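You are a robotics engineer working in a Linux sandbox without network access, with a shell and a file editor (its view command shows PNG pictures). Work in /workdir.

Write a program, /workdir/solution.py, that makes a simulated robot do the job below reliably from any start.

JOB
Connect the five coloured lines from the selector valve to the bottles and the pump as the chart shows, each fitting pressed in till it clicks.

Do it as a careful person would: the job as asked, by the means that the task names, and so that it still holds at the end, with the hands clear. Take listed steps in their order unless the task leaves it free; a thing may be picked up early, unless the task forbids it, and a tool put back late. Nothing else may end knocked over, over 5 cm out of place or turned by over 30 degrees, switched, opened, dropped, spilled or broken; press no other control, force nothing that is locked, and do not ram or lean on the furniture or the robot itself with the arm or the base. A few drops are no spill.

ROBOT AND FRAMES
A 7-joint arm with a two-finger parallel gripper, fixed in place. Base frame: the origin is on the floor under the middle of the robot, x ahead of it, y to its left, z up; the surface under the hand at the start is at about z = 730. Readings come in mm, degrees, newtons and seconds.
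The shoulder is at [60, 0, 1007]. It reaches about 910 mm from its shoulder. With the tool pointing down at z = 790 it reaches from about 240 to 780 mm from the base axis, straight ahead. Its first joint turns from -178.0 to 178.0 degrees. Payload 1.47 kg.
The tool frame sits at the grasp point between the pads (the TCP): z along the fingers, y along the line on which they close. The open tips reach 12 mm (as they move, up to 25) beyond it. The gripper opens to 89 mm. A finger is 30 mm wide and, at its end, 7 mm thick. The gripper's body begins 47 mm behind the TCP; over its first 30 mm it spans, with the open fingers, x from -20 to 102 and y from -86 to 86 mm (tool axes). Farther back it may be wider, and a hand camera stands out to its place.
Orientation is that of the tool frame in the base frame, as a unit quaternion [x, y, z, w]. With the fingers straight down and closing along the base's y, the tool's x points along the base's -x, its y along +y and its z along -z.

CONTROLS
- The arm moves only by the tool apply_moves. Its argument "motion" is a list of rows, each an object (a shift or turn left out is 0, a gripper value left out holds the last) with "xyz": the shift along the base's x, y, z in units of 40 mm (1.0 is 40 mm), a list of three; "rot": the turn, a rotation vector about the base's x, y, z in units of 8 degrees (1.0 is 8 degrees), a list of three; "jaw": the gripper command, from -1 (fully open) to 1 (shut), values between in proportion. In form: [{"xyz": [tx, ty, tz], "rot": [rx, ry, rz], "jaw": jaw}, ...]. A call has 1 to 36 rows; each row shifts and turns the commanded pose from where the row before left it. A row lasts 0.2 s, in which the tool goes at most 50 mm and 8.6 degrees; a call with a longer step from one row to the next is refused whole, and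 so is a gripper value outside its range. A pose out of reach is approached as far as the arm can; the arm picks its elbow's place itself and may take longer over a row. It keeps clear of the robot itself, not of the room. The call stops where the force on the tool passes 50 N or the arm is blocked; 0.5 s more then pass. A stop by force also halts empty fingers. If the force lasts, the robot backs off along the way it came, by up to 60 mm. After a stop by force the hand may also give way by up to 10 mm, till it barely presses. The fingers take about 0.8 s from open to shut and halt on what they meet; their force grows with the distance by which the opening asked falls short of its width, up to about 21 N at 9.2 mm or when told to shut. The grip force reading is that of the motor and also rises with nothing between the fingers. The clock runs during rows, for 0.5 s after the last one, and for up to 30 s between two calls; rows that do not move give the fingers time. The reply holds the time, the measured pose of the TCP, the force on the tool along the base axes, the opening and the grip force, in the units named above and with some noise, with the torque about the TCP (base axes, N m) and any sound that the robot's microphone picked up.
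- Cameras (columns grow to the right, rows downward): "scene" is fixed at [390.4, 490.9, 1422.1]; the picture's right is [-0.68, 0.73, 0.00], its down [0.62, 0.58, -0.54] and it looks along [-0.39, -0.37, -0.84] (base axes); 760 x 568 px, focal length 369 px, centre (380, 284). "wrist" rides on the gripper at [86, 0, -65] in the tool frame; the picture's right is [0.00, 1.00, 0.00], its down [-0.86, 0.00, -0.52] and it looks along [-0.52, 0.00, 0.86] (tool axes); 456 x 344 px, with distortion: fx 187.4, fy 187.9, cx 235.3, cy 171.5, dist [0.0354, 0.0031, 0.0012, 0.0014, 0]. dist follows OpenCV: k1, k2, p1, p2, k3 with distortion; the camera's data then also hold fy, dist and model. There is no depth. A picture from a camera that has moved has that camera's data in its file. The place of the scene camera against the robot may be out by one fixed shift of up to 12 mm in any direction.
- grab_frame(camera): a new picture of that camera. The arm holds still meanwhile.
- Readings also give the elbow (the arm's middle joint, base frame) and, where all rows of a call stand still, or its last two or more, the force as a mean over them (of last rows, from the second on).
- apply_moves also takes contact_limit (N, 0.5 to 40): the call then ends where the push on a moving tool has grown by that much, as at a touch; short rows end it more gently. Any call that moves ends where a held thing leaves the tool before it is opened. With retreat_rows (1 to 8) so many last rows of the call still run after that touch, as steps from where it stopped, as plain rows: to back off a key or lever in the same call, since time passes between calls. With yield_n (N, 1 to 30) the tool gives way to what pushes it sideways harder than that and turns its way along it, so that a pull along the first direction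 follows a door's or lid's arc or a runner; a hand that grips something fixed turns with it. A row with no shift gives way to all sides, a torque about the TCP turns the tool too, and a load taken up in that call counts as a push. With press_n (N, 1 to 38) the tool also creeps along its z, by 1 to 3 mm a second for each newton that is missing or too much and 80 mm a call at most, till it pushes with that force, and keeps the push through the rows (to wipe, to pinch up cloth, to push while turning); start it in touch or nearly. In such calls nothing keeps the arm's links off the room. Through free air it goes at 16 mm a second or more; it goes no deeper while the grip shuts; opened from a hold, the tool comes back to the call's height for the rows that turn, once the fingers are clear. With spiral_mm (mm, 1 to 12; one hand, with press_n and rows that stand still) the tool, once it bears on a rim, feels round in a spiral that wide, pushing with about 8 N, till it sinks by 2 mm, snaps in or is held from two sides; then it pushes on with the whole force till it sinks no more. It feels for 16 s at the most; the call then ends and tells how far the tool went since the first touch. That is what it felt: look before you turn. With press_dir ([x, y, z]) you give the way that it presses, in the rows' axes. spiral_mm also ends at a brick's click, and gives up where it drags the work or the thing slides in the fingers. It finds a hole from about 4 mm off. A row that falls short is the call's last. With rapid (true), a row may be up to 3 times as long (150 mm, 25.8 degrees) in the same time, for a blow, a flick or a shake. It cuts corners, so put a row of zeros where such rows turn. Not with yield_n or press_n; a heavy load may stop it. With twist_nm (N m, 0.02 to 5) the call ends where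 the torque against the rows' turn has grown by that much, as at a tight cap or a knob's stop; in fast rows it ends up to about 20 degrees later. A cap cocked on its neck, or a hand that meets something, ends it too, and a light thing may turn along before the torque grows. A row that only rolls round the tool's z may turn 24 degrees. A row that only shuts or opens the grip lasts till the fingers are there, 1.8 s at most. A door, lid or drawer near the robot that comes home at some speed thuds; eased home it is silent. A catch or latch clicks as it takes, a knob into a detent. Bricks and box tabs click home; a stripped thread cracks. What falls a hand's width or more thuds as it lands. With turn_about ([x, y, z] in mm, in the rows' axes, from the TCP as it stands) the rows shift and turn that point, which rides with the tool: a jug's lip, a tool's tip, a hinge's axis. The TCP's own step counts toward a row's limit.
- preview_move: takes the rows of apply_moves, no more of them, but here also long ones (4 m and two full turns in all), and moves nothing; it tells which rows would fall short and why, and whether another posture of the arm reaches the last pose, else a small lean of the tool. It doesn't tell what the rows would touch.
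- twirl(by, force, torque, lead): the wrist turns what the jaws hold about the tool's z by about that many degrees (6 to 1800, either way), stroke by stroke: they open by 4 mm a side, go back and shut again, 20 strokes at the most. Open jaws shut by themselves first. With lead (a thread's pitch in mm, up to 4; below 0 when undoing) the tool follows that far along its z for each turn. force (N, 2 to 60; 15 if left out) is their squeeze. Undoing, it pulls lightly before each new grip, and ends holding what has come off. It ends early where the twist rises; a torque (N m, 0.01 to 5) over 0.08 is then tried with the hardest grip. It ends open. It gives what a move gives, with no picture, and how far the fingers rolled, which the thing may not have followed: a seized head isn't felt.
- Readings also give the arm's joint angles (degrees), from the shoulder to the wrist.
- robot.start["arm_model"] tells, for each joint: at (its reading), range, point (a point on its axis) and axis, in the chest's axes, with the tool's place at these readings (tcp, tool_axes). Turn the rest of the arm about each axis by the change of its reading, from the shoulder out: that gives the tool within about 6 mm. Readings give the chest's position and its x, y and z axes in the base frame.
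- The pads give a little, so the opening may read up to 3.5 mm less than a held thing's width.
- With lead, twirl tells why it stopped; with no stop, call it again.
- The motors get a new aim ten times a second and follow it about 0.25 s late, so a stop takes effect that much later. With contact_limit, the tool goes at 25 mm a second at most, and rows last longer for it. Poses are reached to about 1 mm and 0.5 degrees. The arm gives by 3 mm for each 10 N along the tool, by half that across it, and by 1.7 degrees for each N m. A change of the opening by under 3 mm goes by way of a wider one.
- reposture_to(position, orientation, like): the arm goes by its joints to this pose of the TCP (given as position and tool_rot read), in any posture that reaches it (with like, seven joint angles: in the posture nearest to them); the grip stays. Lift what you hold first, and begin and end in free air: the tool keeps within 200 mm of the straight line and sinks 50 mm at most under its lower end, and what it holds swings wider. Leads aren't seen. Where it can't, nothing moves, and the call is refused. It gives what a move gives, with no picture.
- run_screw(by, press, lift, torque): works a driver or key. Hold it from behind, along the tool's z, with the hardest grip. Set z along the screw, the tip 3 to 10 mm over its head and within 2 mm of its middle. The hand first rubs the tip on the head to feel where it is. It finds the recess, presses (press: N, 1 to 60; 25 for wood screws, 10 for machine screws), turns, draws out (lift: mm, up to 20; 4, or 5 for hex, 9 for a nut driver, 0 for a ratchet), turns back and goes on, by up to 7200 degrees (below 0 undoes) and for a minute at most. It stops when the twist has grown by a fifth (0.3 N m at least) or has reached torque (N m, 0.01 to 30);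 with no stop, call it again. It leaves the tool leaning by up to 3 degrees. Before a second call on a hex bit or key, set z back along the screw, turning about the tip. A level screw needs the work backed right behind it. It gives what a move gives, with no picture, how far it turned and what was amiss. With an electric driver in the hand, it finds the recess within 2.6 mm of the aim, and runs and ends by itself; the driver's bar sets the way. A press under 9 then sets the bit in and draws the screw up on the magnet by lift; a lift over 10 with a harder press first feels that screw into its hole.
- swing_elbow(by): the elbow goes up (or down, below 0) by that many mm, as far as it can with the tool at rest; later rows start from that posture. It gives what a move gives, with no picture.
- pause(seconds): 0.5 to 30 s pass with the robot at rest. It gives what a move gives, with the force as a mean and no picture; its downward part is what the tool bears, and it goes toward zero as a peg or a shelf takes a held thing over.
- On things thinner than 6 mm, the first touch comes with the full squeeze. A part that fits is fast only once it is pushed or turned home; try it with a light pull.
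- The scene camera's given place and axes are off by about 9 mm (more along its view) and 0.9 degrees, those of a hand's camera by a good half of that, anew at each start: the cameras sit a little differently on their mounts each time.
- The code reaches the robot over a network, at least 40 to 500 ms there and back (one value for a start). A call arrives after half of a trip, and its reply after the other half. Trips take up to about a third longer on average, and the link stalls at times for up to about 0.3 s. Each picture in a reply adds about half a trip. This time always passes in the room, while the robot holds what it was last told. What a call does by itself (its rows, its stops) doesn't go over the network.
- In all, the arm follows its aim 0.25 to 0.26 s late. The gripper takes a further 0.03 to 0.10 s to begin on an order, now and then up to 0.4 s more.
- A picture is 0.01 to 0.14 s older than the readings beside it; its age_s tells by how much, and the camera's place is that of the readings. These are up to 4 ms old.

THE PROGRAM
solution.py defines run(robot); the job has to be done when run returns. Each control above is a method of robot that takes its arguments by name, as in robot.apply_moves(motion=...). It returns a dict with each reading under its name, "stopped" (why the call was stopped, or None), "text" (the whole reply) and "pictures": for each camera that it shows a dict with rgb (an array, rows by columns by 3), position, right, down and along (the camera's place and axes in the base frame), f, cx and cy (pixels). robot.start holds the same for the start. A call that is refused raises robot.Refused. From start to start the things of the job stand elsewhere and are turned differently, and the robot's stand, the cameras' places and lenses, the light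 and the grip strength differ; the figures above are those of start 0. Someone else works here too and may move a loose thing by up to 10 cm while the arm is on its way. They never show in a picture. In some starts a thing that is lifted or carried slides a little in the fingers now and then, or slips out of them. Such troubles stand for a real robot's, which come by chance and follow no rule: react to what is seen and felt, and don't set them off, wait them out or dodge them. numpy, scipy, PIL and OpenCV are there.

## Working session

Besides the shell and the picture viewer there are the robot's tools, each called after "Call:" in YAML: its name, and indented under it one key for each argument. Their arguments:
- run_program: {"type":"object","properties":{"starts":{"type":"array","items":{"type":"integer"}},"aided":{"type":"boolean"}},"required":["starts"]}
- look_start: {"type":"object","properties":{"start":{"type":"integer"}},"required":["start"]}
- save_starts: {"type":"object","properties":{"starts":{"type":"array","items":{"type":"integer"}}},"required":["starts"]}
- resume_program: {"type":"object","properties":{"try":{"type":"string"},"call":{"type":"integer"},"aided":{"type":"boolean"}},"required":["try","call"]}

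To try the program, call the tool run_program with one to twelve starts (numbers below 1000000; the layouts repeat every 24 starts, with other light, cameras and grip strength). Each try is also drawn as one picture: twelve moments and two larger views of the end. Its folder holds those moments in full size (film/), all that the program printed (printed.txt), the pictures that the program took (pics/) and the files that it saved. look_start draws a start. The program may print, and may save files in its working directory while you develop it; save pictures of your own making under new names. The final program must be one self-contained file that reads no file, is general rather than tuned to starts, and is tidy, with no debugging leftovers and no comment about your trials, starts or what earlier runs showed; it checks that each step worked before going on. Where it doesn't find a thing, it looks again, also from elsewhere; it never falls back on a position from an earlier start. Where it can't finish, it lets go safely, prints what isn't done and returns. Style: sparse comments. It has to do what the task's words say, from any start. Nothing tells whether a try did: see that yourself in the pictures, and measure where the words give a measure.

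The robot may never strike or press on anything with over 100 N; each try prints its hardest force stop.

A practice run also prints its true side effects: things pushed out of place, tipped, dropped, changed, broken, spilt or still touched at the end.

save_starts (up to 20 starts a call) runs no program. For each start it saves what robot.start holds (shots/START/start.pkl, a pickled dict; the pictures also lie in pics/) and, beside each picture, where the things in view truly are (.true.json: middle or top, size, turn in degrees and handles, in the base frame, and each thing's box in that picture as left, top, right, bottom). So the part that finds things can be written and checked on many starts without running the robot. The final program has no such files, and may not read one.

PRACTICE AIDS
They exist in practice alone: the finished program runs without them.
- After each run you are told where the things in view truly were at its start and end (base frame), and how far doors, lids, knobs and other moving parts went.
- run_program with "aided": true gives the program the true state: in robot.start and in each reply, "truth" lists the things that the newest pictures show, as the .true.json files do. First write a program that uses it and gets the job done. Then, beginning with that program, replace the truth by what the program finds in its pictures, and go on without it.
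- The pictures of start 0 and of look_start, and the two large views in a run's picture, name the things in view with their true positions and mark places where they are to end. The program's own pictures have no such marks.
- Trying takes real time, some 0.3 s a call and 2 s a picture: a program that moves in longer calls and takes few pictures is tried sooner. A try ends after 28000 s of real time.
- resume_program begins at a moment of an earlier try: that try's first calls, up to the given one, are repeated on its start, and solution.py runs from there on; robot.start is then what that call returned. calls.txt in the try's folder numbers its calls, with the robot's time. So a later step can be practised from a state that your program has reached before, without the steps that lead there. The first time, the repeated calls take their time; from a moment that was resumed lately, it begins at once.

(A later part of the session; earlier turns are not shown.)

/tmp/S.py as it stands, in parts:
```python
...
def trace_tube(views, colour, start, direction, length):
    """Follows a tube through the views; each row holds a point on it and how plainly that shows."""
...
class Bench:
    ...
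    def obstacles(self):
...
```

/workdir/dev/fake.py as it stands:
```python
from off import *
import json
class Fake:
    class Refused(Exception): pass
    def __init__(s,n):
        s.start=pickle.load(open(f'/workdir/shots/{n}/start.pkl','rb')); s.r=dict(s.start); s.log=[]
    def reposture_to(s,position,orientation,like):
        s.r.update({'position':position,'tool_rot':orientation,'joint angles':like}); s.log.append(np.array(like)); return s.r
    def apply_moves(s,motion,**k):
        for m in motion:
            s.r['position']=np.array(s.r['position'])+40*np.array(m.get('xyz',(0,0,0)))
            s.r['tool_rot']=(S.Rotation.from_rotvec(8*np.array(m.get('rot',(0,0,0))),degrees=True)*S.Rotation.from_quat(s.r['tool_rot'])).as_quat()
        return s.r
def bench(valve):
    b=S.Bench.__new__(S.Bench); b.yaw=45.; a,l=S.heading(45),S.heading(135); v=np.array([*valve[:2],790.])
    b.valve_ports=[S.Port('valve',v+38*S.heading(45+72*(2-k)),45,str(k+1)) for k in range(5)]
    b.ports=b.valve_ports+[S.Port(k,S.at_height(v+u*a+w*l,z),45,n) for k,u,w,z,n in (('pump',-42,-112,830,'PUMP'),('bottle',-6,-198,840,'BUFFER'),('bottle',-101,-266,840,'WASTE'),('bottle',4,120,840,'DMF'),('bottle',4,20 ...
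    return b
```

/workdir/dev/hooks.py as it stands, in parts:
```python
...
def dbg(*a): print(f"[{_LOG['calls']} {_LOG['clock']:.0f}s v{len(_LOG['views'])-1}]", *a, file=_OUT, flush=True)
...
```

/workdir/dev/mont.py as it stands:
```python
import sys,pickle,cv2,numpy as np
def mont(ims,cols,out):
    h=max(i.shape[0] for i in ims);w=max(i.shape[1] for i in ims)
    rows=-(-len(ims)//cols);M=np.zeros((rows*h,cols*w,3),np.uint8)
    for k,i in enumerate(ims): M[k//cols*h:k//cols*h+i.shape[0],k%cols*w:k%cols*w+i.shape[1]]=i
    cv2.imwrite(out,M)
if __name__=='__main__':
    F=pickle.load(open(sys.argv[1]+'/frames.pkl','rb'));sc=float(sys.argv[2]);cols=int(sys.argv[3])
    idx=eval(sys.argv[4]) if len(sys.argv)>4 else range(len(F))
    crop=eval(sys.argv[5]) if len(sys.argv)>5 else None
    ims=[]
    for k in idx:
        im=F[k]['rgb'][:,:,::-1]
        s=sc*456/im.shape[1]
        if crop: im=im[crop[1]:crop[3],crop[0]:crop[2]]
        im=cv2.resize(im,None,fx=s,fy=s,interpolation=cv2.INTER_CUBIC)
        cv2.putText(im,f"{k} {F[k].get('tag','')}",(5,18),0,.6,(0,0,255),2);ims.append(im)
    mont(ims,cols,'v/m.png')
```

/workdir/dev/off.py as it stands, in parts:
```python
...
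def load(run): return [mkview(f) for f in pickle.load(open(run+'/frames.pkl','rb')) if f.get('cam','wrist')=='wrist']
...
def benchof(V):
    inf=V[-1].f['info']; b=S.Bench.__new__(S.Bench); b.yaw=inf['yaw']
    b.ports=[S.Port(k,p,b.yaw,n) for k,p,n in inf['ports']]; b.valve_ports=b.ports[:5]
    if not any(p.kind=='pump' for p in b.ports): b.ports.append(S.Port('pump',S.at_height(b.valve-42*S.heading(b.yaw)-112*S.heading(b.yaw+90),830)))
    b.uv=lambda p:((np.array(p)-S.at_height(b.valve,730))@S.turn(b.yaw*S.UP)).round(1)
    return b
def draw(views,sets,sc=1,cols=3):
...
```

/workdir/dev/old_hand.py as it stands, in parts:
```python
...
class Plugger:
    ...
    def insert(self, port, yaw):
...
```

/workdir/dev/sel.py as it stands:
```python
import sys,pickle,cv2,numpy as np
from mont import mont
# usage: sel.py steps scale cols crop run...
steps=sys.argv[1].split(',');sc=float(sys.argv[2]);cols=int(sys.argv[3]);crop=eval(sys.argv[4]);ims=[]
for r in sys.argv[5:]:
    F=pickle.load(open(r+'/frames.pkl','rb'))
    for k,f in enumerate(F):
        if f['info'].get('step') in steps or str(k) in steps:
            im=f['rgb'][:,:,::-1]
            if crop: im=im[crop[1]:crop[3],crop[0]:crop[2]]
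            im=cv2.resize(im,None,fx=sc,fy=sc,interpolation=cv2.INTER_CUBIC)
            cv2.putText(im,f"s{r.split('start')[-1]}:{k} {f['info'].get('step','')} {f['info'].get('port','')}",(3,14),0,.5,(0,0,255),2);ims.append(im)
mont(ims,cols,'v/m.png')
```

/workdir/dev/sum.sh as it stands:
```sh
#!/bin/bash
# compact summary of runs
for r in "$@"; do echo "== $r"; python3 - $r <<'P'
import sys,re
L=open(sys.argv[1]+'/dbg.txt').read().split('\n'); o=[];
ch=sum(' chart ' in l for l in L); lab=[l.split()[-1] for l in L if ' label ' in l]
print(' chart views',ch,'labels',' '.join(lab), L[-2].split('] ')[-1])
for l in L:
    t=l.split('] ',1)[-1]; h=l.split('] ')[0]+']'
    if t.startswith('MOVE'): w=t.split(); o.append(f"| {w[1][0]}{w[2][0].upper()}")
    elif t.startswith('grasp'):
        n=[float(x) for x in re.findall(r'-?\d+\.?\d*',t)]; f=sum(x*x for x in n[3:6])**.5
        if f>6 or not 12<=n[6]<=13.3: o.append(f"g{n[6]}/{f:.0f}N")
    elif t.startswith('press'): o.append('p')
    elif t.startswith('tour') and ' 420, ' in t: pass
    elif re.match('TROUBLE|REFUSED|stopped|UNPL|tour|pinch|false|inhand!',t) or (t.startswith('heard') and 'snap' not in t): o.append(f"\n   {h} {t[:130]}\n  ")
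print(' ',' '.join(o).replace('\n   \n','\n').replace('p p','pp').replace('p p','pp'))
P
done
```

```bash
cd /workdir; sed -i "s/elif t.startswith('tour') and ' 420, ' in t: pass/elif t.startswith('tour'): o.append('t')/" dev/sum.sh; dev/sum.sh runs/021_start200[236] | cut -c1-170 | grep -v '^ *$' | grep -v "no room\|nowhere"; grep -h "seen\|MOVE\|fresh\|grasp\|touch\|TROUBLE" runs/021_start2020/dbg.txt | sed -n 1,22p | cut -c1-220
```

```text
== runs/021_start2002
 chart views 1 labels 0.91 0.89 0.94 0.92 0.89 real time 1873 cpu 181 MB 477
  | yB p | y4 
   [204 341s v25] TROUBLE forced slide [-2.79  0.   -6.26]
   ppppppppppppppppp 
   [399 686s v27] TROUBLE the fitting did not go in
   | y4 p | wP p | w3 p | rB p | r2 p | bB 
   [900 1546s v68] TROUBLE forced drop at [141.2 582.7 914.3] [82.93 16.67  0.  ]
   [901 1547s v68] heard thud
   [902 1549s v68] heard thud, thud
   [904 1553s v68] TROUBLE the fitting slipped out of the fingers
   [963 1644s v79] pinch 7 53 [254.12 617.97 755.2 ] [-25.91   0.     0.  ] 3.1 [-0.18 -0.46  0.67] False
   | gB 
   [1008 1715s v86] TROUBLE forced drop at [176.1 465.8 961.4] [40.32 -7.59  0.  ]
   [1009 1716s v86] heard thud
   [1010 1718s v86] heard thud, thud
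   [1012 1721s v86] TROUBLE the fitting slipped out of the fingers
   [1071 1812s v97] pinch 9 22 [265.04 671.2  863.52] [-40.79   0.    25.  ] 0.1 [-0.39 -1.29  0.89] True
   [1071 1812s v97] TROUBLE the fingers missed the tube
   [1284 2141s v138] pinch 35 62 [553.15 248.7  760.68] [-25.58   0.    25.  ] 0.0 [-0.24  0.   -0.18] True
   [1284 2141s v138] TROUBLE the fingers missed the tube
   [1490 2452s v179] pinch 11 24 [263.73 671.83 864.66] [-44.94   0.    25.  ] 0.0 [-0.83 -1.53  0.47] True
   [1490 2452s v179] TROUBLE the fingers missed the tube
   [1700 2775s v220] pinch 9 22 [264.2  671.61 864.37] [-42.41   0.    25.  ] 0.0 [-0.31 -0.99  0.39] True
   [1700 2775s v220] TROUBLE the fingers missed the tube
== runs/021_start2003
 chart views 1 labels 0.91 0.85 0.97 0.93 0.91 real time 1458 cpu 143 MB 450
  | yB p t t t | y4 p | wP 
   [299 408s v33] TROUBLE forced drop at [328.9 358.8 858.9] [15.61 16.67  0.  ]
   [300 410s v33] heard thud
   [303 414s v33] TROUBLE the fitting slipped out of the fingers
   | rB p | r2 p | wP p | w3 p | bB 
   [696 956s v67] TROUBLE forced drop at [134.  447.6 993.2] [78.9  0.   0. ]
   [697 957s v67] heard thud
   [698 959s v67] heard thud, thud
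   [700 961s v67] TROUBLE the fitting slipped out of the fingers
   | gB pp 
   [858 1164s v85] pinch 7 57 [359.53 417.69 758.65] [-64.98  20.     0.  ] 3.1 [ 0.01 -0.03  0.38] False
   | g5 p 
   [1208 1581s v144] pinch 13 47 [233.71 665.43 869.77] [-69.97   0.     0.  ] 0.0 [-0.17 -0.17  0.05] True
   [1208 1581s v144] TROUBLE the fingers missed the tube
== runs/021_start2006
 chart views 1 labels 0.9 0.9 0.97 0.9 0.89 real time 1751 cpu 142 MB 449
  | yB p | y4 
   [214 276s v26] TROUBLE forced drop at [202.3 411.  842.6] [ 24.08 -13.     0.  ]
   [215 277s v26] heard thud
   [218 281s v26] TROUBLE the fitting slipped out of the fingers
   | y4 p | wP g12.7/17N p | w3 p | rB p | r2 
   [620 834s v60] TROUBLE forced drop at [170.4 409.7 809.5] [74.93  0.    0.  ]
   [624 839s v60] TROUBLE the fitting slipped out of the fingers
   | r2 p | bB 
   [745 1014s v72] TROUBLE forced slide [-1.64  0.   -7.65]
   ppppppppppppppppp 
   [953 1316s v74] TROUBLE the fitting did not go in
   | gB pp 
   [1087 1500s v81] heard pop
   p | g5 p 
   [1274 1752s v99] pinch 29 35 [303.44 645.94 767.86] [49.84  0.    0.  ] 12.5 [ 0.1   0.15 -0.07] True
   [1345 1837s v111] pinch 23 41 [129.91 721.41 873.28] [134.65  20.     0.  ] 0.1 [-0.09  0.07  0.1 ] True
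   [1345 1837s v111] TROUBLE the fingers missed the tube
   [1410 1916s v122] pinch 7 47 [ 72.15 742.66 776.74] [-69.05   0.    25.  ] 0.0 [0.14 0.1  0.01] True
   [1410 1916s v122] TROUBLE the fingers missed the tube
   [1473 1992s v133] pinch 7 47 [167.44 669.64 915.95] [-10.8   0.    0. ] 0.1 [-0.31  0.33  0.05] True
   [1473 1992s v133] TROUBLE the fingers missed the tube
   [1530 2060s v144] pinch 7 47 [156.87 673.42 896.89] [-5.25  0.    0.  ] 0.0 [ 0.16 -0.15  0.02] True
   [1530 2060s v144] TROUBLE the fingers missed the tube
   [1587 2130s v155] pinch 7 49 [156.06 672.92 909.22] [12.11  0.    0.  ] 0.1 [0.11 0.1  0.32] True
   [1587 2130s v155] TROUBLE the fingers missed the tube
   [1647 2203s v166] pinch 25 42 [132.93 718.86 878.3 ] [135.  20.   0.] 0.2 [ 0.4  -0.22 -0.11] True
   [1647 2203s v166] TROUBLE the fingers missed the tube
[103 108s v16] seen {'red': [([-227, 155, 6], 94, 5, 0.86), ([-212, -244, 6], -87, 0, 0.85)], 'yellow': [([-171, 221, 6], 91, 4, 0.89), ([-167, -178, 6], -88, 5, 0.86)], 'white': [([-205, 220, 7], 91, 6, 0.85), ([-205, -
[103 108s v16] MOVE yellow bottle grip (16, 0) hi [-208, -206, 111] via [-250, -245, 150] front [-174, -181, 166] yaw -49 landing [-163, -1, 6]
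[116 140s v18] fresh 0.85 [-0.32  0.72  0.92] 7 5
[118 144s v18] touch [-0.01 -0.   -0.4 ] [-0.04 -0.09  0.01]
[119 145s v18] grasp [ 0.09  0.1  -0.3 ] [-0.05  0.04  0.17] 12.5
[134 162s v19] TROUBLE forced drop at [278.3 381.  896.1] [-3.81 41.33  0.  ]
[138 168s v19] TROUBLE the fitting slipped out of the fingers
[154 185s v22] seen {'red': [([-228, 155, 6], 94, 4, 0.86), ([-212, -244, 8], -86, -9, 0.82)], 'yellow': [([-162, 50, 7], 114, 0, 0.87), ([-275, -377, 2], 180, 0, 0.62)], 'white': [([-205, 220, 7], 90, 5, 0.81), ([-206, 
[154 185s v22] MOVE white pump grip (16, 0) hi [-210, -172, 76] via [-215, -175, 80] front [-143, -73, 156] yaw -21 landing [-180, 126, 6]
[167 216s v24] fresh 0.7 [-0.6   0.99  2.79] 24 10
[170 222s v24] touch [-0.12  0.5  -0.24] [ 0.03 -0.13 -0.1 ]
[171 223s v24] grasp [-0.12  0.5  -0.14] [0.04 0.3  0.07] 12.7
[245 317s v29] seen {'white': [([-164, 124, 8], 134, -2, 0.78)]}
[245 317s v29] MOVE white 3 grip (20, 0) hi [-149, 109, 77] via [-145, 105, 80] front [-74, 0, 117] yaw 0 landing [-42, -112, 165]
[257 332s v31] fresh 0.74 [-0.13 -0.62 -0.96] 3 -2
[259 336s v31] touch [-0.22 -0.5  -0.06] [-0.07  0.14  0.19]
[260 337s v31] grasp [-0.42 -0.4   0.04] [-0.04 -0.13  0.18] 12.5
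[335 434s v36] seen {'red': [([-232, -245, 9], -115, 14, 0.88), ([-228, 135, 7], 109, 5, 0.87)], 'yellow': [([-160, 52, 7], 119, 1, 0.88), ([-275, -377, 3], -180, 0, 0.62)]}
[335 434s v36] MOVE red bottle grip (16, 0) hi [-220, 150, 111] via [-215, 175, 150] front [-106, 120, 166] yaw 0 landing [-194, -64, 6]
[347 457s v38] fresh 0.89 [-0.29 -0.62 -0.17] 4 5
[349 461s v38] touch [0.24 0.32 0.09] [-0.19  0.15  0.52]
[350 462s v38] grasp [ 0.04 -0.08 -0.01] [0.03 0.01 0.43] 13.0
```

```bash
cd /workdir && python3 dev/sel.py 20,21,22 1 3 None runs/021_start2020 && cp v/m.png v/a.png && python3 dev/sel.py 75,76,77 1 3 None runs/021_start2006 && cp v/m.png v/b.png && python3 dev/sel.py 93,97,98 1 3 None runs/021_start2006 && python3 -c "
import cv2,numpy as np
cv2.imwrite('v/m.png',np.vstack([cv2.imread(f'v/{n}.png')[:260] for n in 'abm']))"; sed -n '/MOVE green bottle/,/MOVE green 5/p' runs/021_start2006/dbg.txt | cut -c1-250;  grep -h "seen\|MOVE\|fresh\|grasp\|touch\|TROUBLE" runs/021_start2020/dbg.txt | sed -n 28,40p | cut -c1-200
```

```text
[997 1370s v77] MOVE green bottle grip (10, 0) hi [-270, 0, 390] via [-215, -210, 220] front [-115, -171, 164] yaw -14 landing [-202, -9, 6]
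[1010 1388s v79] fresh 0.85 [0.15 0.24 0.28] 6 0
[1012 1392s v79] touch [-0.25 -0.14 -0.42] [-0.01  0.23  0.34]
[1013 1394s v79] grasp [-0.15 -0.34 -0.42] [-0.22 -0.02 -0.13] 12.5
[1051 1447s v81] press [0. 0.] -1.3/2.2 -0.7/4.6 2.9/2.0 4.7/3.6 5.4/5.8 6.5/7.7 7.3/10.0 8.5/11.1 8.8/13.7 9.3/16.6 9.5/19.0 9.8/22.6 [ 0.28 -0.  ] 12.5
[1075 1482s v81] heard snap
[1075 1482s v81] press [1.72 0.05] -0.7/0.1 1.9/1.5 2.7/2.4 3.7/3.5 5.0/4.6 6.1/7.4 6.5/8.4 8.5/10.7 8.8/12.2 9.4/15.8 9.6/18.2 10.2/20.7 [0.48 0.4 ] 12.5
[1083 1494s v81] pull [ 0.29 -3.34 -2.51] 5.0
[1087 1500s v81] heard pop
[1104 1525s v81] heard snap
[1104 1525s v81] press [0.84 1.5 ] -0.4/-0.1 0.6/-0.2 2.6/1.6 4.0/3.0 5.6/4.8 6.3/6.2 6.7/8.6 7.6/10.6 8.9/10.2 9.2/12.6 10.0/16.4 10.5/19.0 10.9/22.3 [0.88 0.6 ] 12.5
[1111 1536s v81] pull [-0.64  0.7  -4.59] 2.2
[1116 1543s v81] home [-0.25  0.23 10.41] 1.1
[1142 1576s v84] seen {'green': [([-142, 56, 7], 112, 0, 0.83)]}
[1142 1576s v84] MOVE green 5 grip (20, 0) hi [-141, 39, 77] via [-145, 35, 80] front [-130, 30, 117] yaw -28 landing [-7, -198, 176]
[440 577s v45] TROUBLE forced slide [ 1.76 -0.    6.87]
[653 867s v50] seen {'yellow': [([-160, 52, 7], 119, 0, 0.87), ([-276, -377, 2], -180, 0, 0.62)]}
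[653 867s v50] MOVE yellow bottle grip (16, 0) hi [-239, -329, 112] via [-215, -280, 150] front [-178, -177, 166] yaw -49 landing [-170, -49, 6]
[664 884s v52] fresh 0.62 [ 2.57 -0.1  -2.82] 0 0
[668 891s v52] touch [ 0.49  0.32 -0.14] [-0.12 -0.36  0.57]
[669 892s v52] grasp [ 0.39  0.32 -0.14] [0.18 0.08 0.06] 0.1
[669 892s v52] TROUBLE the fingers do not hold the fitting well
[686 910s v55] seen {'yellow': [([-160, 52, 6], 119, 0, 0.88), ([-275, -378, 2], 180, 0, 0.62)]}
[686 910s v55] MOVE yellow bottle grip (16, 0) hi [-239, -329, 112] via [-215, -280, 150] front [-178, -177, 166] yaw -49 landing [-170, -49, 6]
[701 931s v57] fresh 0.62 [ 2.13 -0.38 -2.62] 0 0
[705 938s v57] touch [ 0.09 -0.5  -0.13] [ 0.13 -0.11  0.15]
[706 939s v57] grasp [ 0.09 -0.5  -0.13] [-0.13 -0.12  0.05] 0.0
[706 939s v57] TROUBLE the fingers do not hold the fitting well
```

View /workdir/v/m.png

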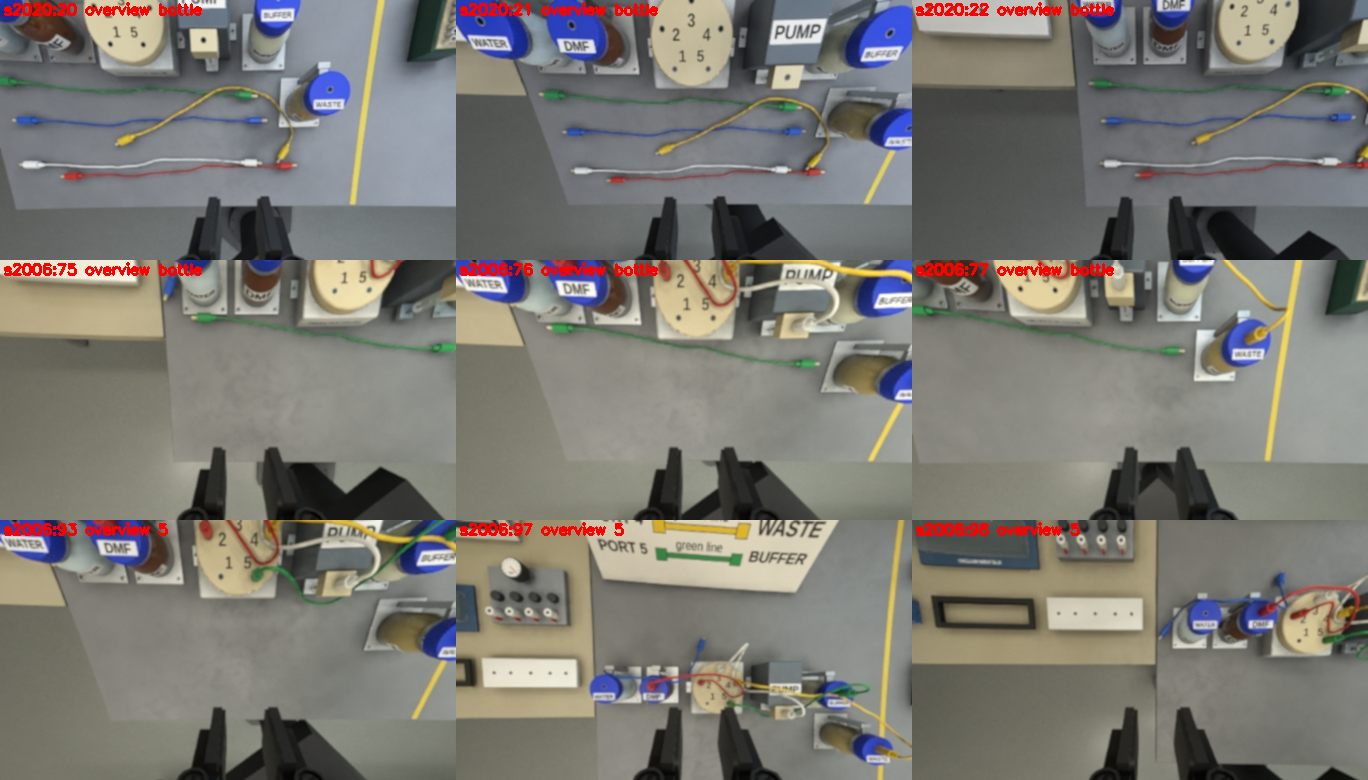

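```bash
cd /workdir && python3 - <<'E'
import sys,glob,pickle,cv2,numpy as np
sys.path.insert(0,'dev'); from mont import mont
ims=[]
for r in ['runs/021_start2006']+sorted(glob.glob('runs/01[89]_start*')):
    for k,f in enumerate(pickle.load(open(r+'/frames.pkl','rb'))):
        i=f['info']
        if (i.get('step'),i.get('colour'),i.get('port'))==('front','green','bottle'):
            im=f['rgb'][60:300,70:400,::-1].copy(); cv2.putText(im,r[5:],(3,14),0,.5,(0,0,255),2); ims.append(im)
mont(ims,5,'v/m.png')
E
```

```text
(no output)
```

View /workdir/v/m.png

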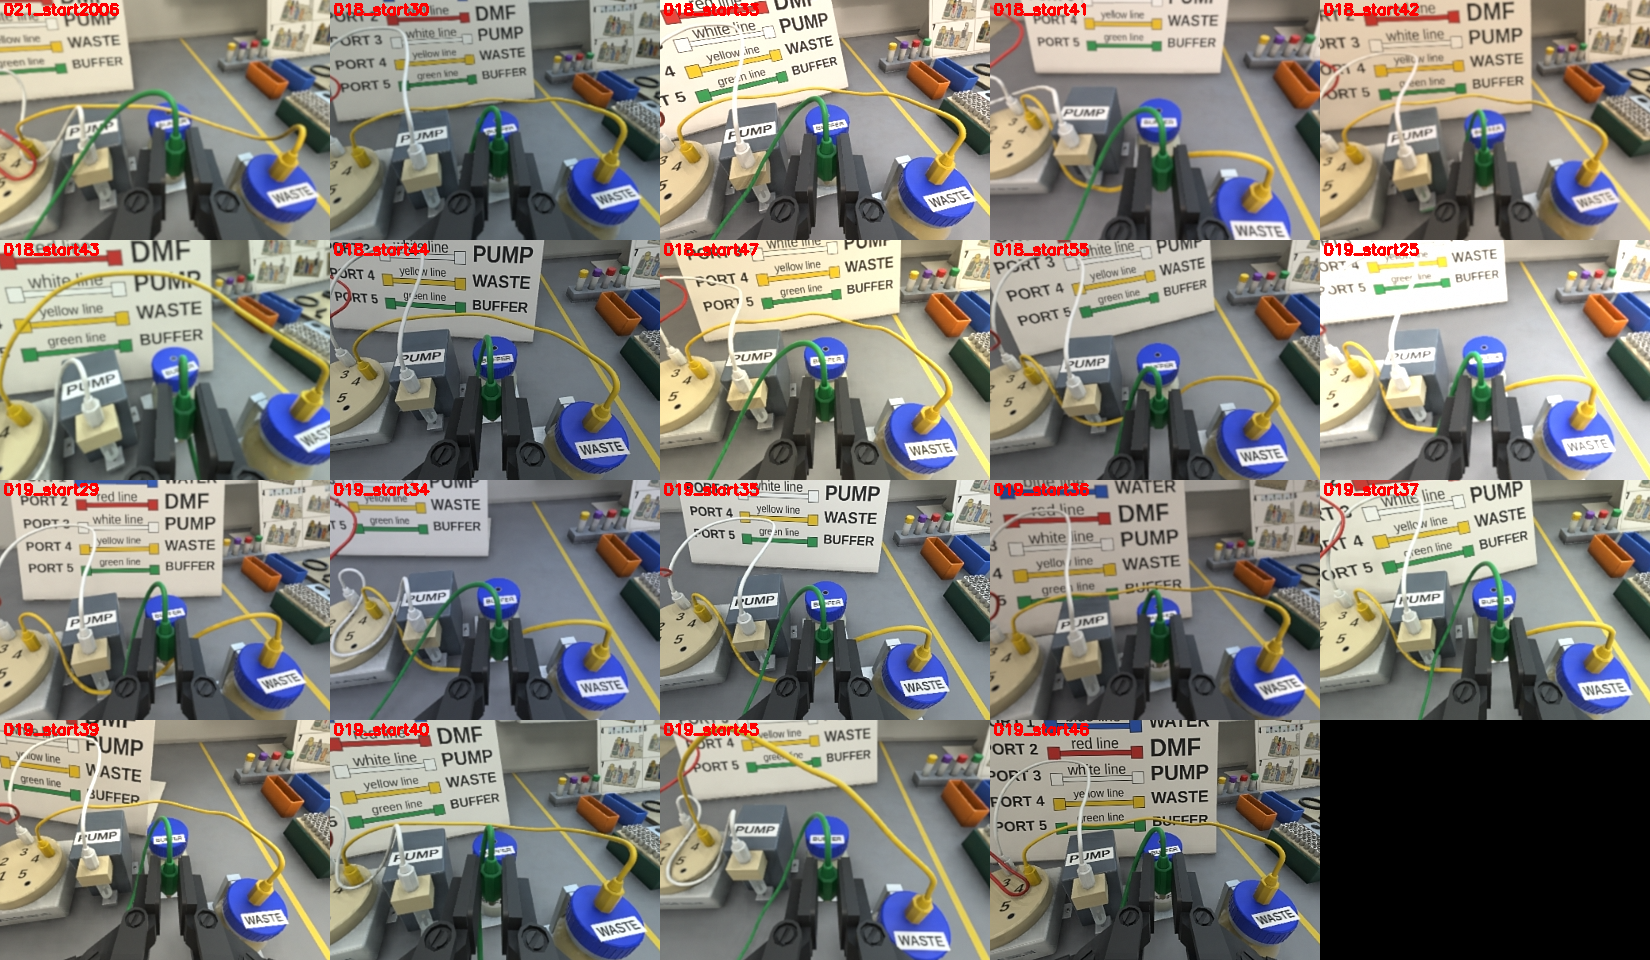

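```bash
cd /workdir && for r in runs/018_start{30,33,42,44,47} runs/019_start{36,39,40,46} runs/021_start200{1,4}; do echo $r $(sed -n '/MOVE green bottle/,/home/p' $r/dbg.txt | grep "press" | cut -d']' -f3); done; cat > dev/t.py <<'E'
from rp import *
ims=[]
for r,ks in (('runs/019_start38',range(53,60)),('runs/019_start28',range(84,90)),('runs/019_start36',range(67,73))):
    V=load(r); b=benchof(V); b.blocks=b.obstacles(); vs=[V[k] for k in ks]
    w=[p for p in b.ports if b.uv(p.point)[1]<-240][0]
    tr=S.trace_tube(vs,'yellow',w.point+30*S.UP,S.UP,360); U=b.uv(tr[:,:3])
    print(r,U[::3].round().astype(int).tolist())
    draw(vs[-4:],[(tr[::2,:3],(255,0,255))],1,4); ims.append(cv2.imread('v/m.png')[:250])
cv2.imwrite('v/m.png',np.vstack(ims))
E
python3 dev/t.py
```

```text
runs/018_start30 -0.5/0.1 1.0/1.0 1.9/3.0 3.5/4.2 4.7/7.0 5.6/9.0 6.2/10.8 10.1/7.9 [0.02 0.04
runs/018_start33 -0.1/0.3 1.0/1.6 2.5/3.4 3.3/4.1 3.7/4.8 5.1/7.7 5.5/9.8 6.4/11.7 9.8/10.5 [0.22 0.53
runs/018_start42 -0.6/0.3 -0.1/3.7 0.1/6.0 3.1/4.3 3.8/5.9 4.6/7.6 5.4/10.6 8.2/10.0 9.2/10.8 [1.26 0.99
runs/018_start44 -0.9/-0.1 1.0/0.1 1.4/2.7 3.2/2.7 4.8/4.5 5.8/6.8 6.8/9.1 7.0/10.1 10.0/8.5 [1.22 1.02
runs/018_start47 -0.8/0.0 1.1/0.9 1.4/3.3 3.5/5.0 4.9/3.7 5.4/6.4 6.4/8.7 7.1/10.3 10.5/8.7 [0.51 0.62
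runs/019_start36 -0.8/0.1 1.1/0.1 2.5/1.9 4.3/3.6 5.6/5.0 6.1/6.1 6.8/8.6 7.6/10.9 10.9/9.2 [0.55 0.5
runs/019_start39 -0.2/-0.4 0.2/1.8 0.8/4.9 2.9/3.8 4.1/4.4 5.0/6.9 6.4/10.3 8.9/8.9 [0.9 0.93
runs/019_start40 -0.7/-0.0 1.4/0.5 2.8/2.2 4.3/3.8 5.2/6.2 6.0/8.2 6.5/9.6 10.2/8.0 [0.05 0.8
runs/019_start46 -0.4/-0.1 0.8/0.1 2.1/2.0 3.4/3.5 4.7/5.2 5.7/7.9 6.5/9.2 9.0/9.7 10.5/9.5 [0.38 0.27
runs/021_start2001 -0.9/1.6 -0.8/4.5 1.7/3.9 3.0/5.1 4.1/7.3 4.7/9.3 5.4/11.2 8.6/8.4 [0.52 0.71
runs/021_start2004 -0.3/-0.1 1.0/1.2 2.7/3.6 4.1/5.7 4.8/7.8 5.6/10.0 8.4/8.5 [0.24 0.5
runs/019_start38 [[-100, -268, 146], [-97, -270, 163], [-92, -266, 180], [-87, -256, 194], [-78, -247, 206], [-68, -241, 220], [-63, -235, 236], [-58, -230, 253], [-54, -224, 270], [-48, -219, 285], [-40, -213, 300], [-35, -207, 317], [-31, -201, 333], [-26, -194, 349], [-22, -188, 366], [-17, -184, 383], [-12, -180, 400], [-7, -176, 416], [-3, -172, 433], [2, -168, 450]]
runs/019_start28 [[-99, -266, 146], [-93, -269, 162], [-87, -266, 179], [-83, -258, 194], [-76, -248, 208], [-69, -240, 223], [-64, -235, 239], [-60, -229, 255], [-56, -224, 272], [-50, -221, 288], [-43, -219, 305], [-37, -214, 322], [-31, -210, 338], [-26, -204, 354], [-22, -198, 370], [-15, -193, 387], [-9, -188, 403], [-4, -183, 419], [0, -176, 435], [6, -168, 450]]
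runs/019_start36 [[-101, -265, 147], [-93, -268, 162], [-77, -269, 171], [-60, -267, 173], [-42, -262, 170], [-26, -256, 167], [-13, -245, 161], [-2, -235, 151], [8, -225, 140], [17, -213, 130], [27, -201, 121], [32, -186, 112], [34, -170, 106], [32, -152, 106], [29, -135, 110], [28, -117, 114], [27, -100, 119], [23, -82, 120], [19, -65, 119], [16, -48, 112]]
```

View /workdir/v/m.png

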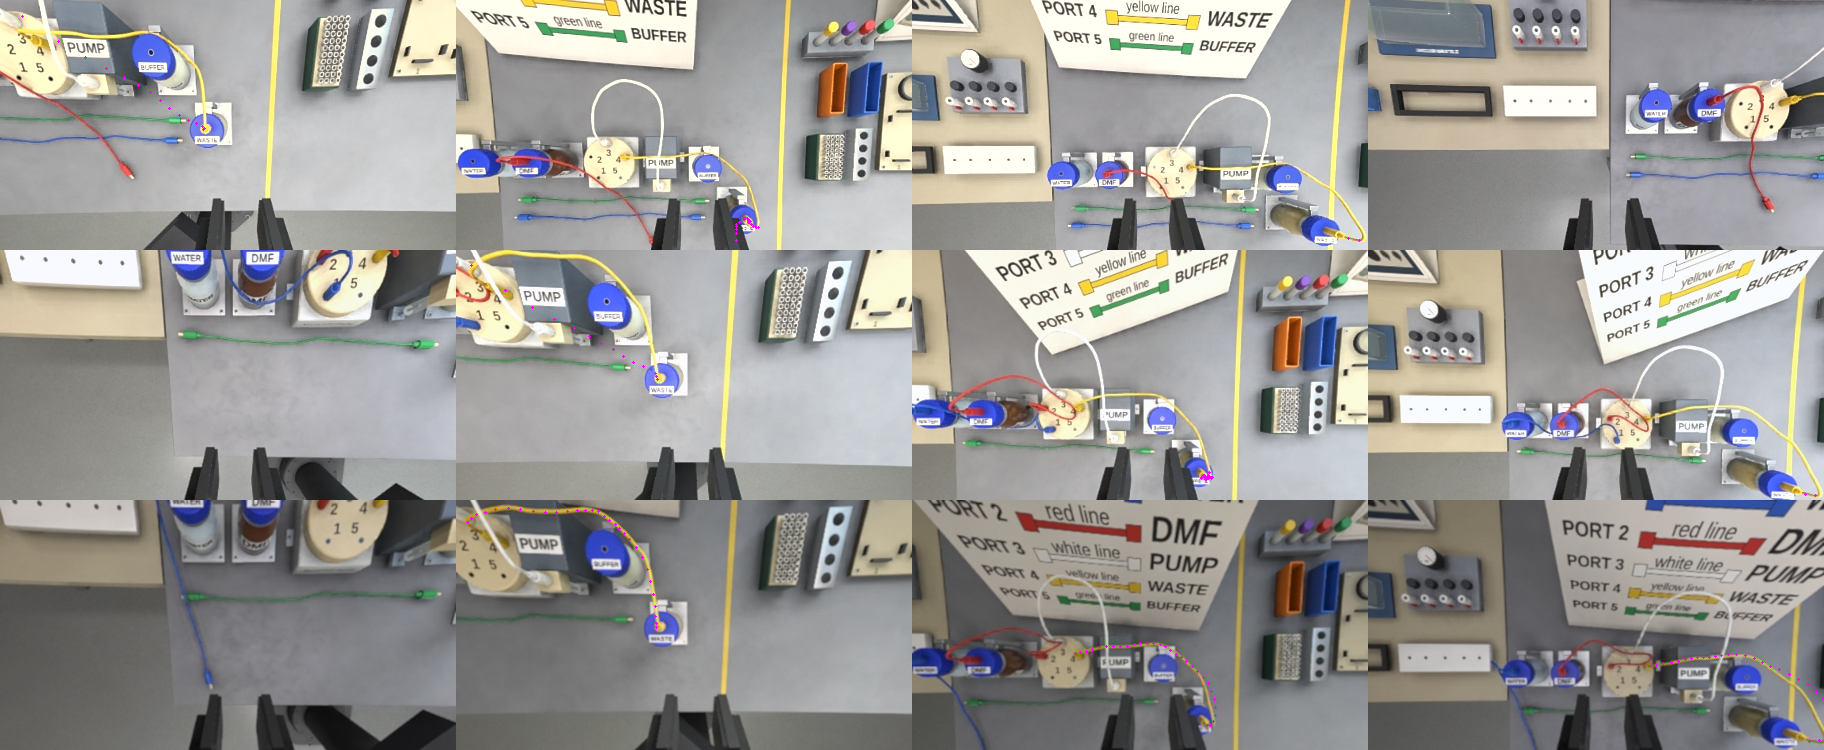

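```bash
cd /workdir && python3 - <<'E'
import glob,re,numpy as np
M=[];P=[]
for r in sorted(glob.glob('runs/01[6-9]*')+glob.glob('runs/021*')):
    L=open(r+'/dbg.txt').read().split('\n'); forced=False
    for k,l in enumerate(L):
        if 'MOVE' in l: mv=l.split('MOVE ')[1][:12]; forced=False
        if 'forced' in l: forced=True
        if '] pull' in l: P.append(float(l.split()[-1]))
        if '] press' in l:
            T=np.array([[float(x) for x in t.split('/')] for t in re.findall(r'-?[\d.]+/-?[\d.]+',l)]); snap='snap' in L[k-1]
            if snap: M.append(T[:,1].max())
            if (snap and T[:,1].max()>13) or (not snap and (T[-1,0]>2.5 or T[-1,1]>12)): print(r[5:],mv,'F' if forced else '',snap,' '.join(f'{a}/{b}' for a,b in T))
print(len(M),np.percentile(M,(5,50,95,99)),np.percentile(P,(0,5,50,95,99,100)))
E
```

```text
017_start41 white pump g  True -0.2/-0.4 1.2/1.9 2.9/2.5 4.0/4.9 4.6/6.5 5.1/8.6 5.9/11.0 6.6/12.9 8.3/15.0 10.0/14.3
018_start41 white pump g  True -1.0/-0.1 0.9/0.6 1.7/2.7 3.4/3.4 4.3/5.0 4.8/6.9 5.8/9.2 6.3/11.0 7.1/13.3 9.8/12.4
018_start42 white pump g  True -0.6/0.0 1.1/-0.4 2.0/2.2 3.9/2.9 4.6/4.6 5.9/7.6 6.5/10.4 6.9/11.6 7.4/14.3 8.7/15.8 10.8/16.0
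018_start55 white pump g  True -0.2/0.2 1.0/2.3 1.4/5.4 3.5/3.4 4.2/5.1 4.9/7.5 5.5/9.6 6.2/12.1 6.7/14.5 8.3/15.7 10.1/15.8
019_start34 white pump g  True -1.1/-0.4 1.3/-0.2 2.4/1.9 3.8/3.2 4.5/4.4 5.2/6.1 5.9/9.0 6.7/10.6 7.4/13.2 9.9/11.8
019_start36 yellow bottl  True -0.2/0.1 1.4/1.3 3.1/2.4 4.8/4.5 5.5/6.9 6.5/9.4 7.3/11.3 9.3/10.2 10.8/13.2
019_start40 yellow bottl  True -0.3/-0.2 1.0/0.6 1.7/4.7 4.1/4.2 4.9/6.8 5.6/9.5 6.7/13.2 8.0/15.8 10.0/15.2
021_start2001 green 5 grip  False -0.5/1.0 0.9/2.6 2.6/4.0 3.1/5.6 4.2/7.7 4.8/9.4 5.4/11.0 6.4/12.7 6.9/14.4 7.1/17.4 7.6/19.8 8.9/20.6
021_start2001 green 5 grip  False -1.0/0.0 1.4/0.4 2.5/2.3 3.7/4.0 4.7/5.0 5.2/6.8 5.9/8.5 6.6/10.7 8.0/12.4 8.4/13.6 9.0/16.8 9.2/18.2 9.5/21.1
021_start2001 green 5 grip  False -0.9/0.1 0.7/1.0 2.2/2.8 3.4/3.6 4.9/6.0 5.4/7.3 6.0/9.3 6.6/10.4 8.0/12.6 8.4/14.0 8.8/16.2 9.1/18.1 9.3/21.2
021_start2001 green 5 grip  False -0.7/0.0 1.1/0.2 2.4/2.2 4.2/4.1 5.0/5.8 5.5/7.7 6.2/9.2 7.0/11.3 8.1/13.7 8.6/14.4 9.3/17.2 9.6/20.3
021_start2001 green 5 grip  False -1.1/0.1 1.2/0.3 2.5/1.6 4.0/3.2 4.9/4.5 5.5/6.7 6.2/8.8 6.7/10.6 7.3/12.6 8.8/14.3 9.1/15.8 9.4/18.3 9.8/21.0
021_start2001 green 5 grip  False -1.0/0.2 1.3/0.6 2.7/1.6 3.8/3.5 5.1/5.0 5.7/6.7 6.4/8.8 7.1/11.1 7.6/12.3 8.8/14.1 9.2/16.5 9.4/18.6 9.7/21.1
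021_start2004 red 2 grip ( F False -2.9/1.6 -2.8/3.7 -2.5/5.4 -0.5/6.2 0.2/7.2 1.1/8.6 2.0/10.6 3.0/12.0 3.4/13.3 4.7/14.2 7.9/13.4 8.1/15.4 8.2/18.0 8.3/20.0 8.4/22.8
021_start2004 red 2 grip ( F False -0.2/-0.4 1.5/-0.2 4.1/-0.2 6.1/-0.2 6.9/2.0 7.0/3.5 7.3/7.2
021_start2004 red 2 grip ( F False -0.7/0.1 1.2/-0.0 3.3/-0.3 5.4/-0.2 7.4/0.4 7.6/3.1 7.7/5.6 7.9/7.6
021_start2004 red 2 grip ( F False -0.7/0.1 1.4/0.0 3.4/0.3 5.2/-0.3 6.7/-0.3 7.5/2.3 7.8/5.7 7.9/7.9
021_start2004 red 2 grip ( F False -0.2/-0.1 2.0/0.2 3.7/0.0 5.8/0.2 7.3/1.2 7.4/3.4 7.6/6.1 7.8/8.4
021_start2004 red 2 grip ( F False -0.7/0.1 1.2/0.1 3.3/0.2 5.2/-0.1 7.3/0.5 7.4/2.9 7.5/5.4 7.8/7.5
021_start2004 red 2 grip ( F False -0.8/0.2 1.2/0.0 3.6/0.2 5.0/0.1 7.0/0.0 7.5/2.7 7.6/5.6 7.8/7.6
021_start2004 red 2 grip ( F False -0.5/0.1 1.5/0.1 3.4/0.0 5.5/-0.1 6.8/0.4 7.4/2.5 7.6/4.6 7.7/7.1
021_start2004 red 2 grip ( F False -0.5/0.1 2.1/0.0 3.6/-0.0 5.4/0.2 7.3/0.2 7.5/2.8 7.6/5.2 7.8/7.3
021_start2004 red 2 grip ( F False -0.2/0.4 1.6/0.1 3.7/0.1 5.7/0.1 7.3/1.1 7.4/3.4 7.6/6.3 7.9/8.9
021_start2004 red 2 grip ( F False -0.3/-0.3 1.5/0.4 3.6/-0.0 5.9/0.2 7.3/1.8 7.5/5.2 7.7/6.9
021_start2004 red 2 grip ( F False -0.5/-0.2 1.7/-0.3 3.5/-0.2 5.8/-0.3 7.0/-0.1 7.4/2.6 7.7/5.5 7.8/6.6
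021_start2004 red 2 grip ( F False -0.5/-0.2 1.3/-0.0 3.5/0.3 5.4/-0.1 6.8/0.2 7.4/2.2 7.6/5.3 7.7/8.0
021_start2004 red 2 grip ( F False -0.2/-0.1 1.0/0.0 3.3/0.0 5.1/0.0 7.5/0.1 7.6/3.3 7.7/5.1 7.9/7.8
021_start2006 green bottle  False -1.3/2.2 -0.7/4.6 2.9/2.0 4.7/3.6 5.4/5.8 6.5/7.7 7.3/10.0 8.5/11.1 8.8/13.7 9.3/16.6 9.5/19.0 9.8/22.6
021_start2006 green bottle  True -0.7/0.1 1.9/1.5 2.7/2.4 3.7/3.5 5.0/4.6 6.1/7.4 6.5/8.4 8.5/10.7 8.8/12.2 9.4/15.8 9.6/18.2 10.2/20.7
021_start2006 green bottle  True -0.4/-0.1 0.6/-0.2 2.6/1.6 4.0/3.0 5.6/4.8 6.3/6.2 6.7/8.6 7.6/10.6 8.9/10.2 9.2/12.6 10.0/16.4 10.5/19.0 10.9/22.3
021_start2020 white pump g  True 0.0/-0.1 2.0/0.2 2.5/2.7 3.7/4.0 4.7/4.1 5.4/5.4 6.2/8.5 6.7/10.4 7.3/13.5 8.2/15.6 8.7/18.2 10.4/17.8 11.6/19.1
321 [ 8.8  10.2  11.9  15.96] [-0.1  0.2  0.5  1.8  2.5  5. ]
```

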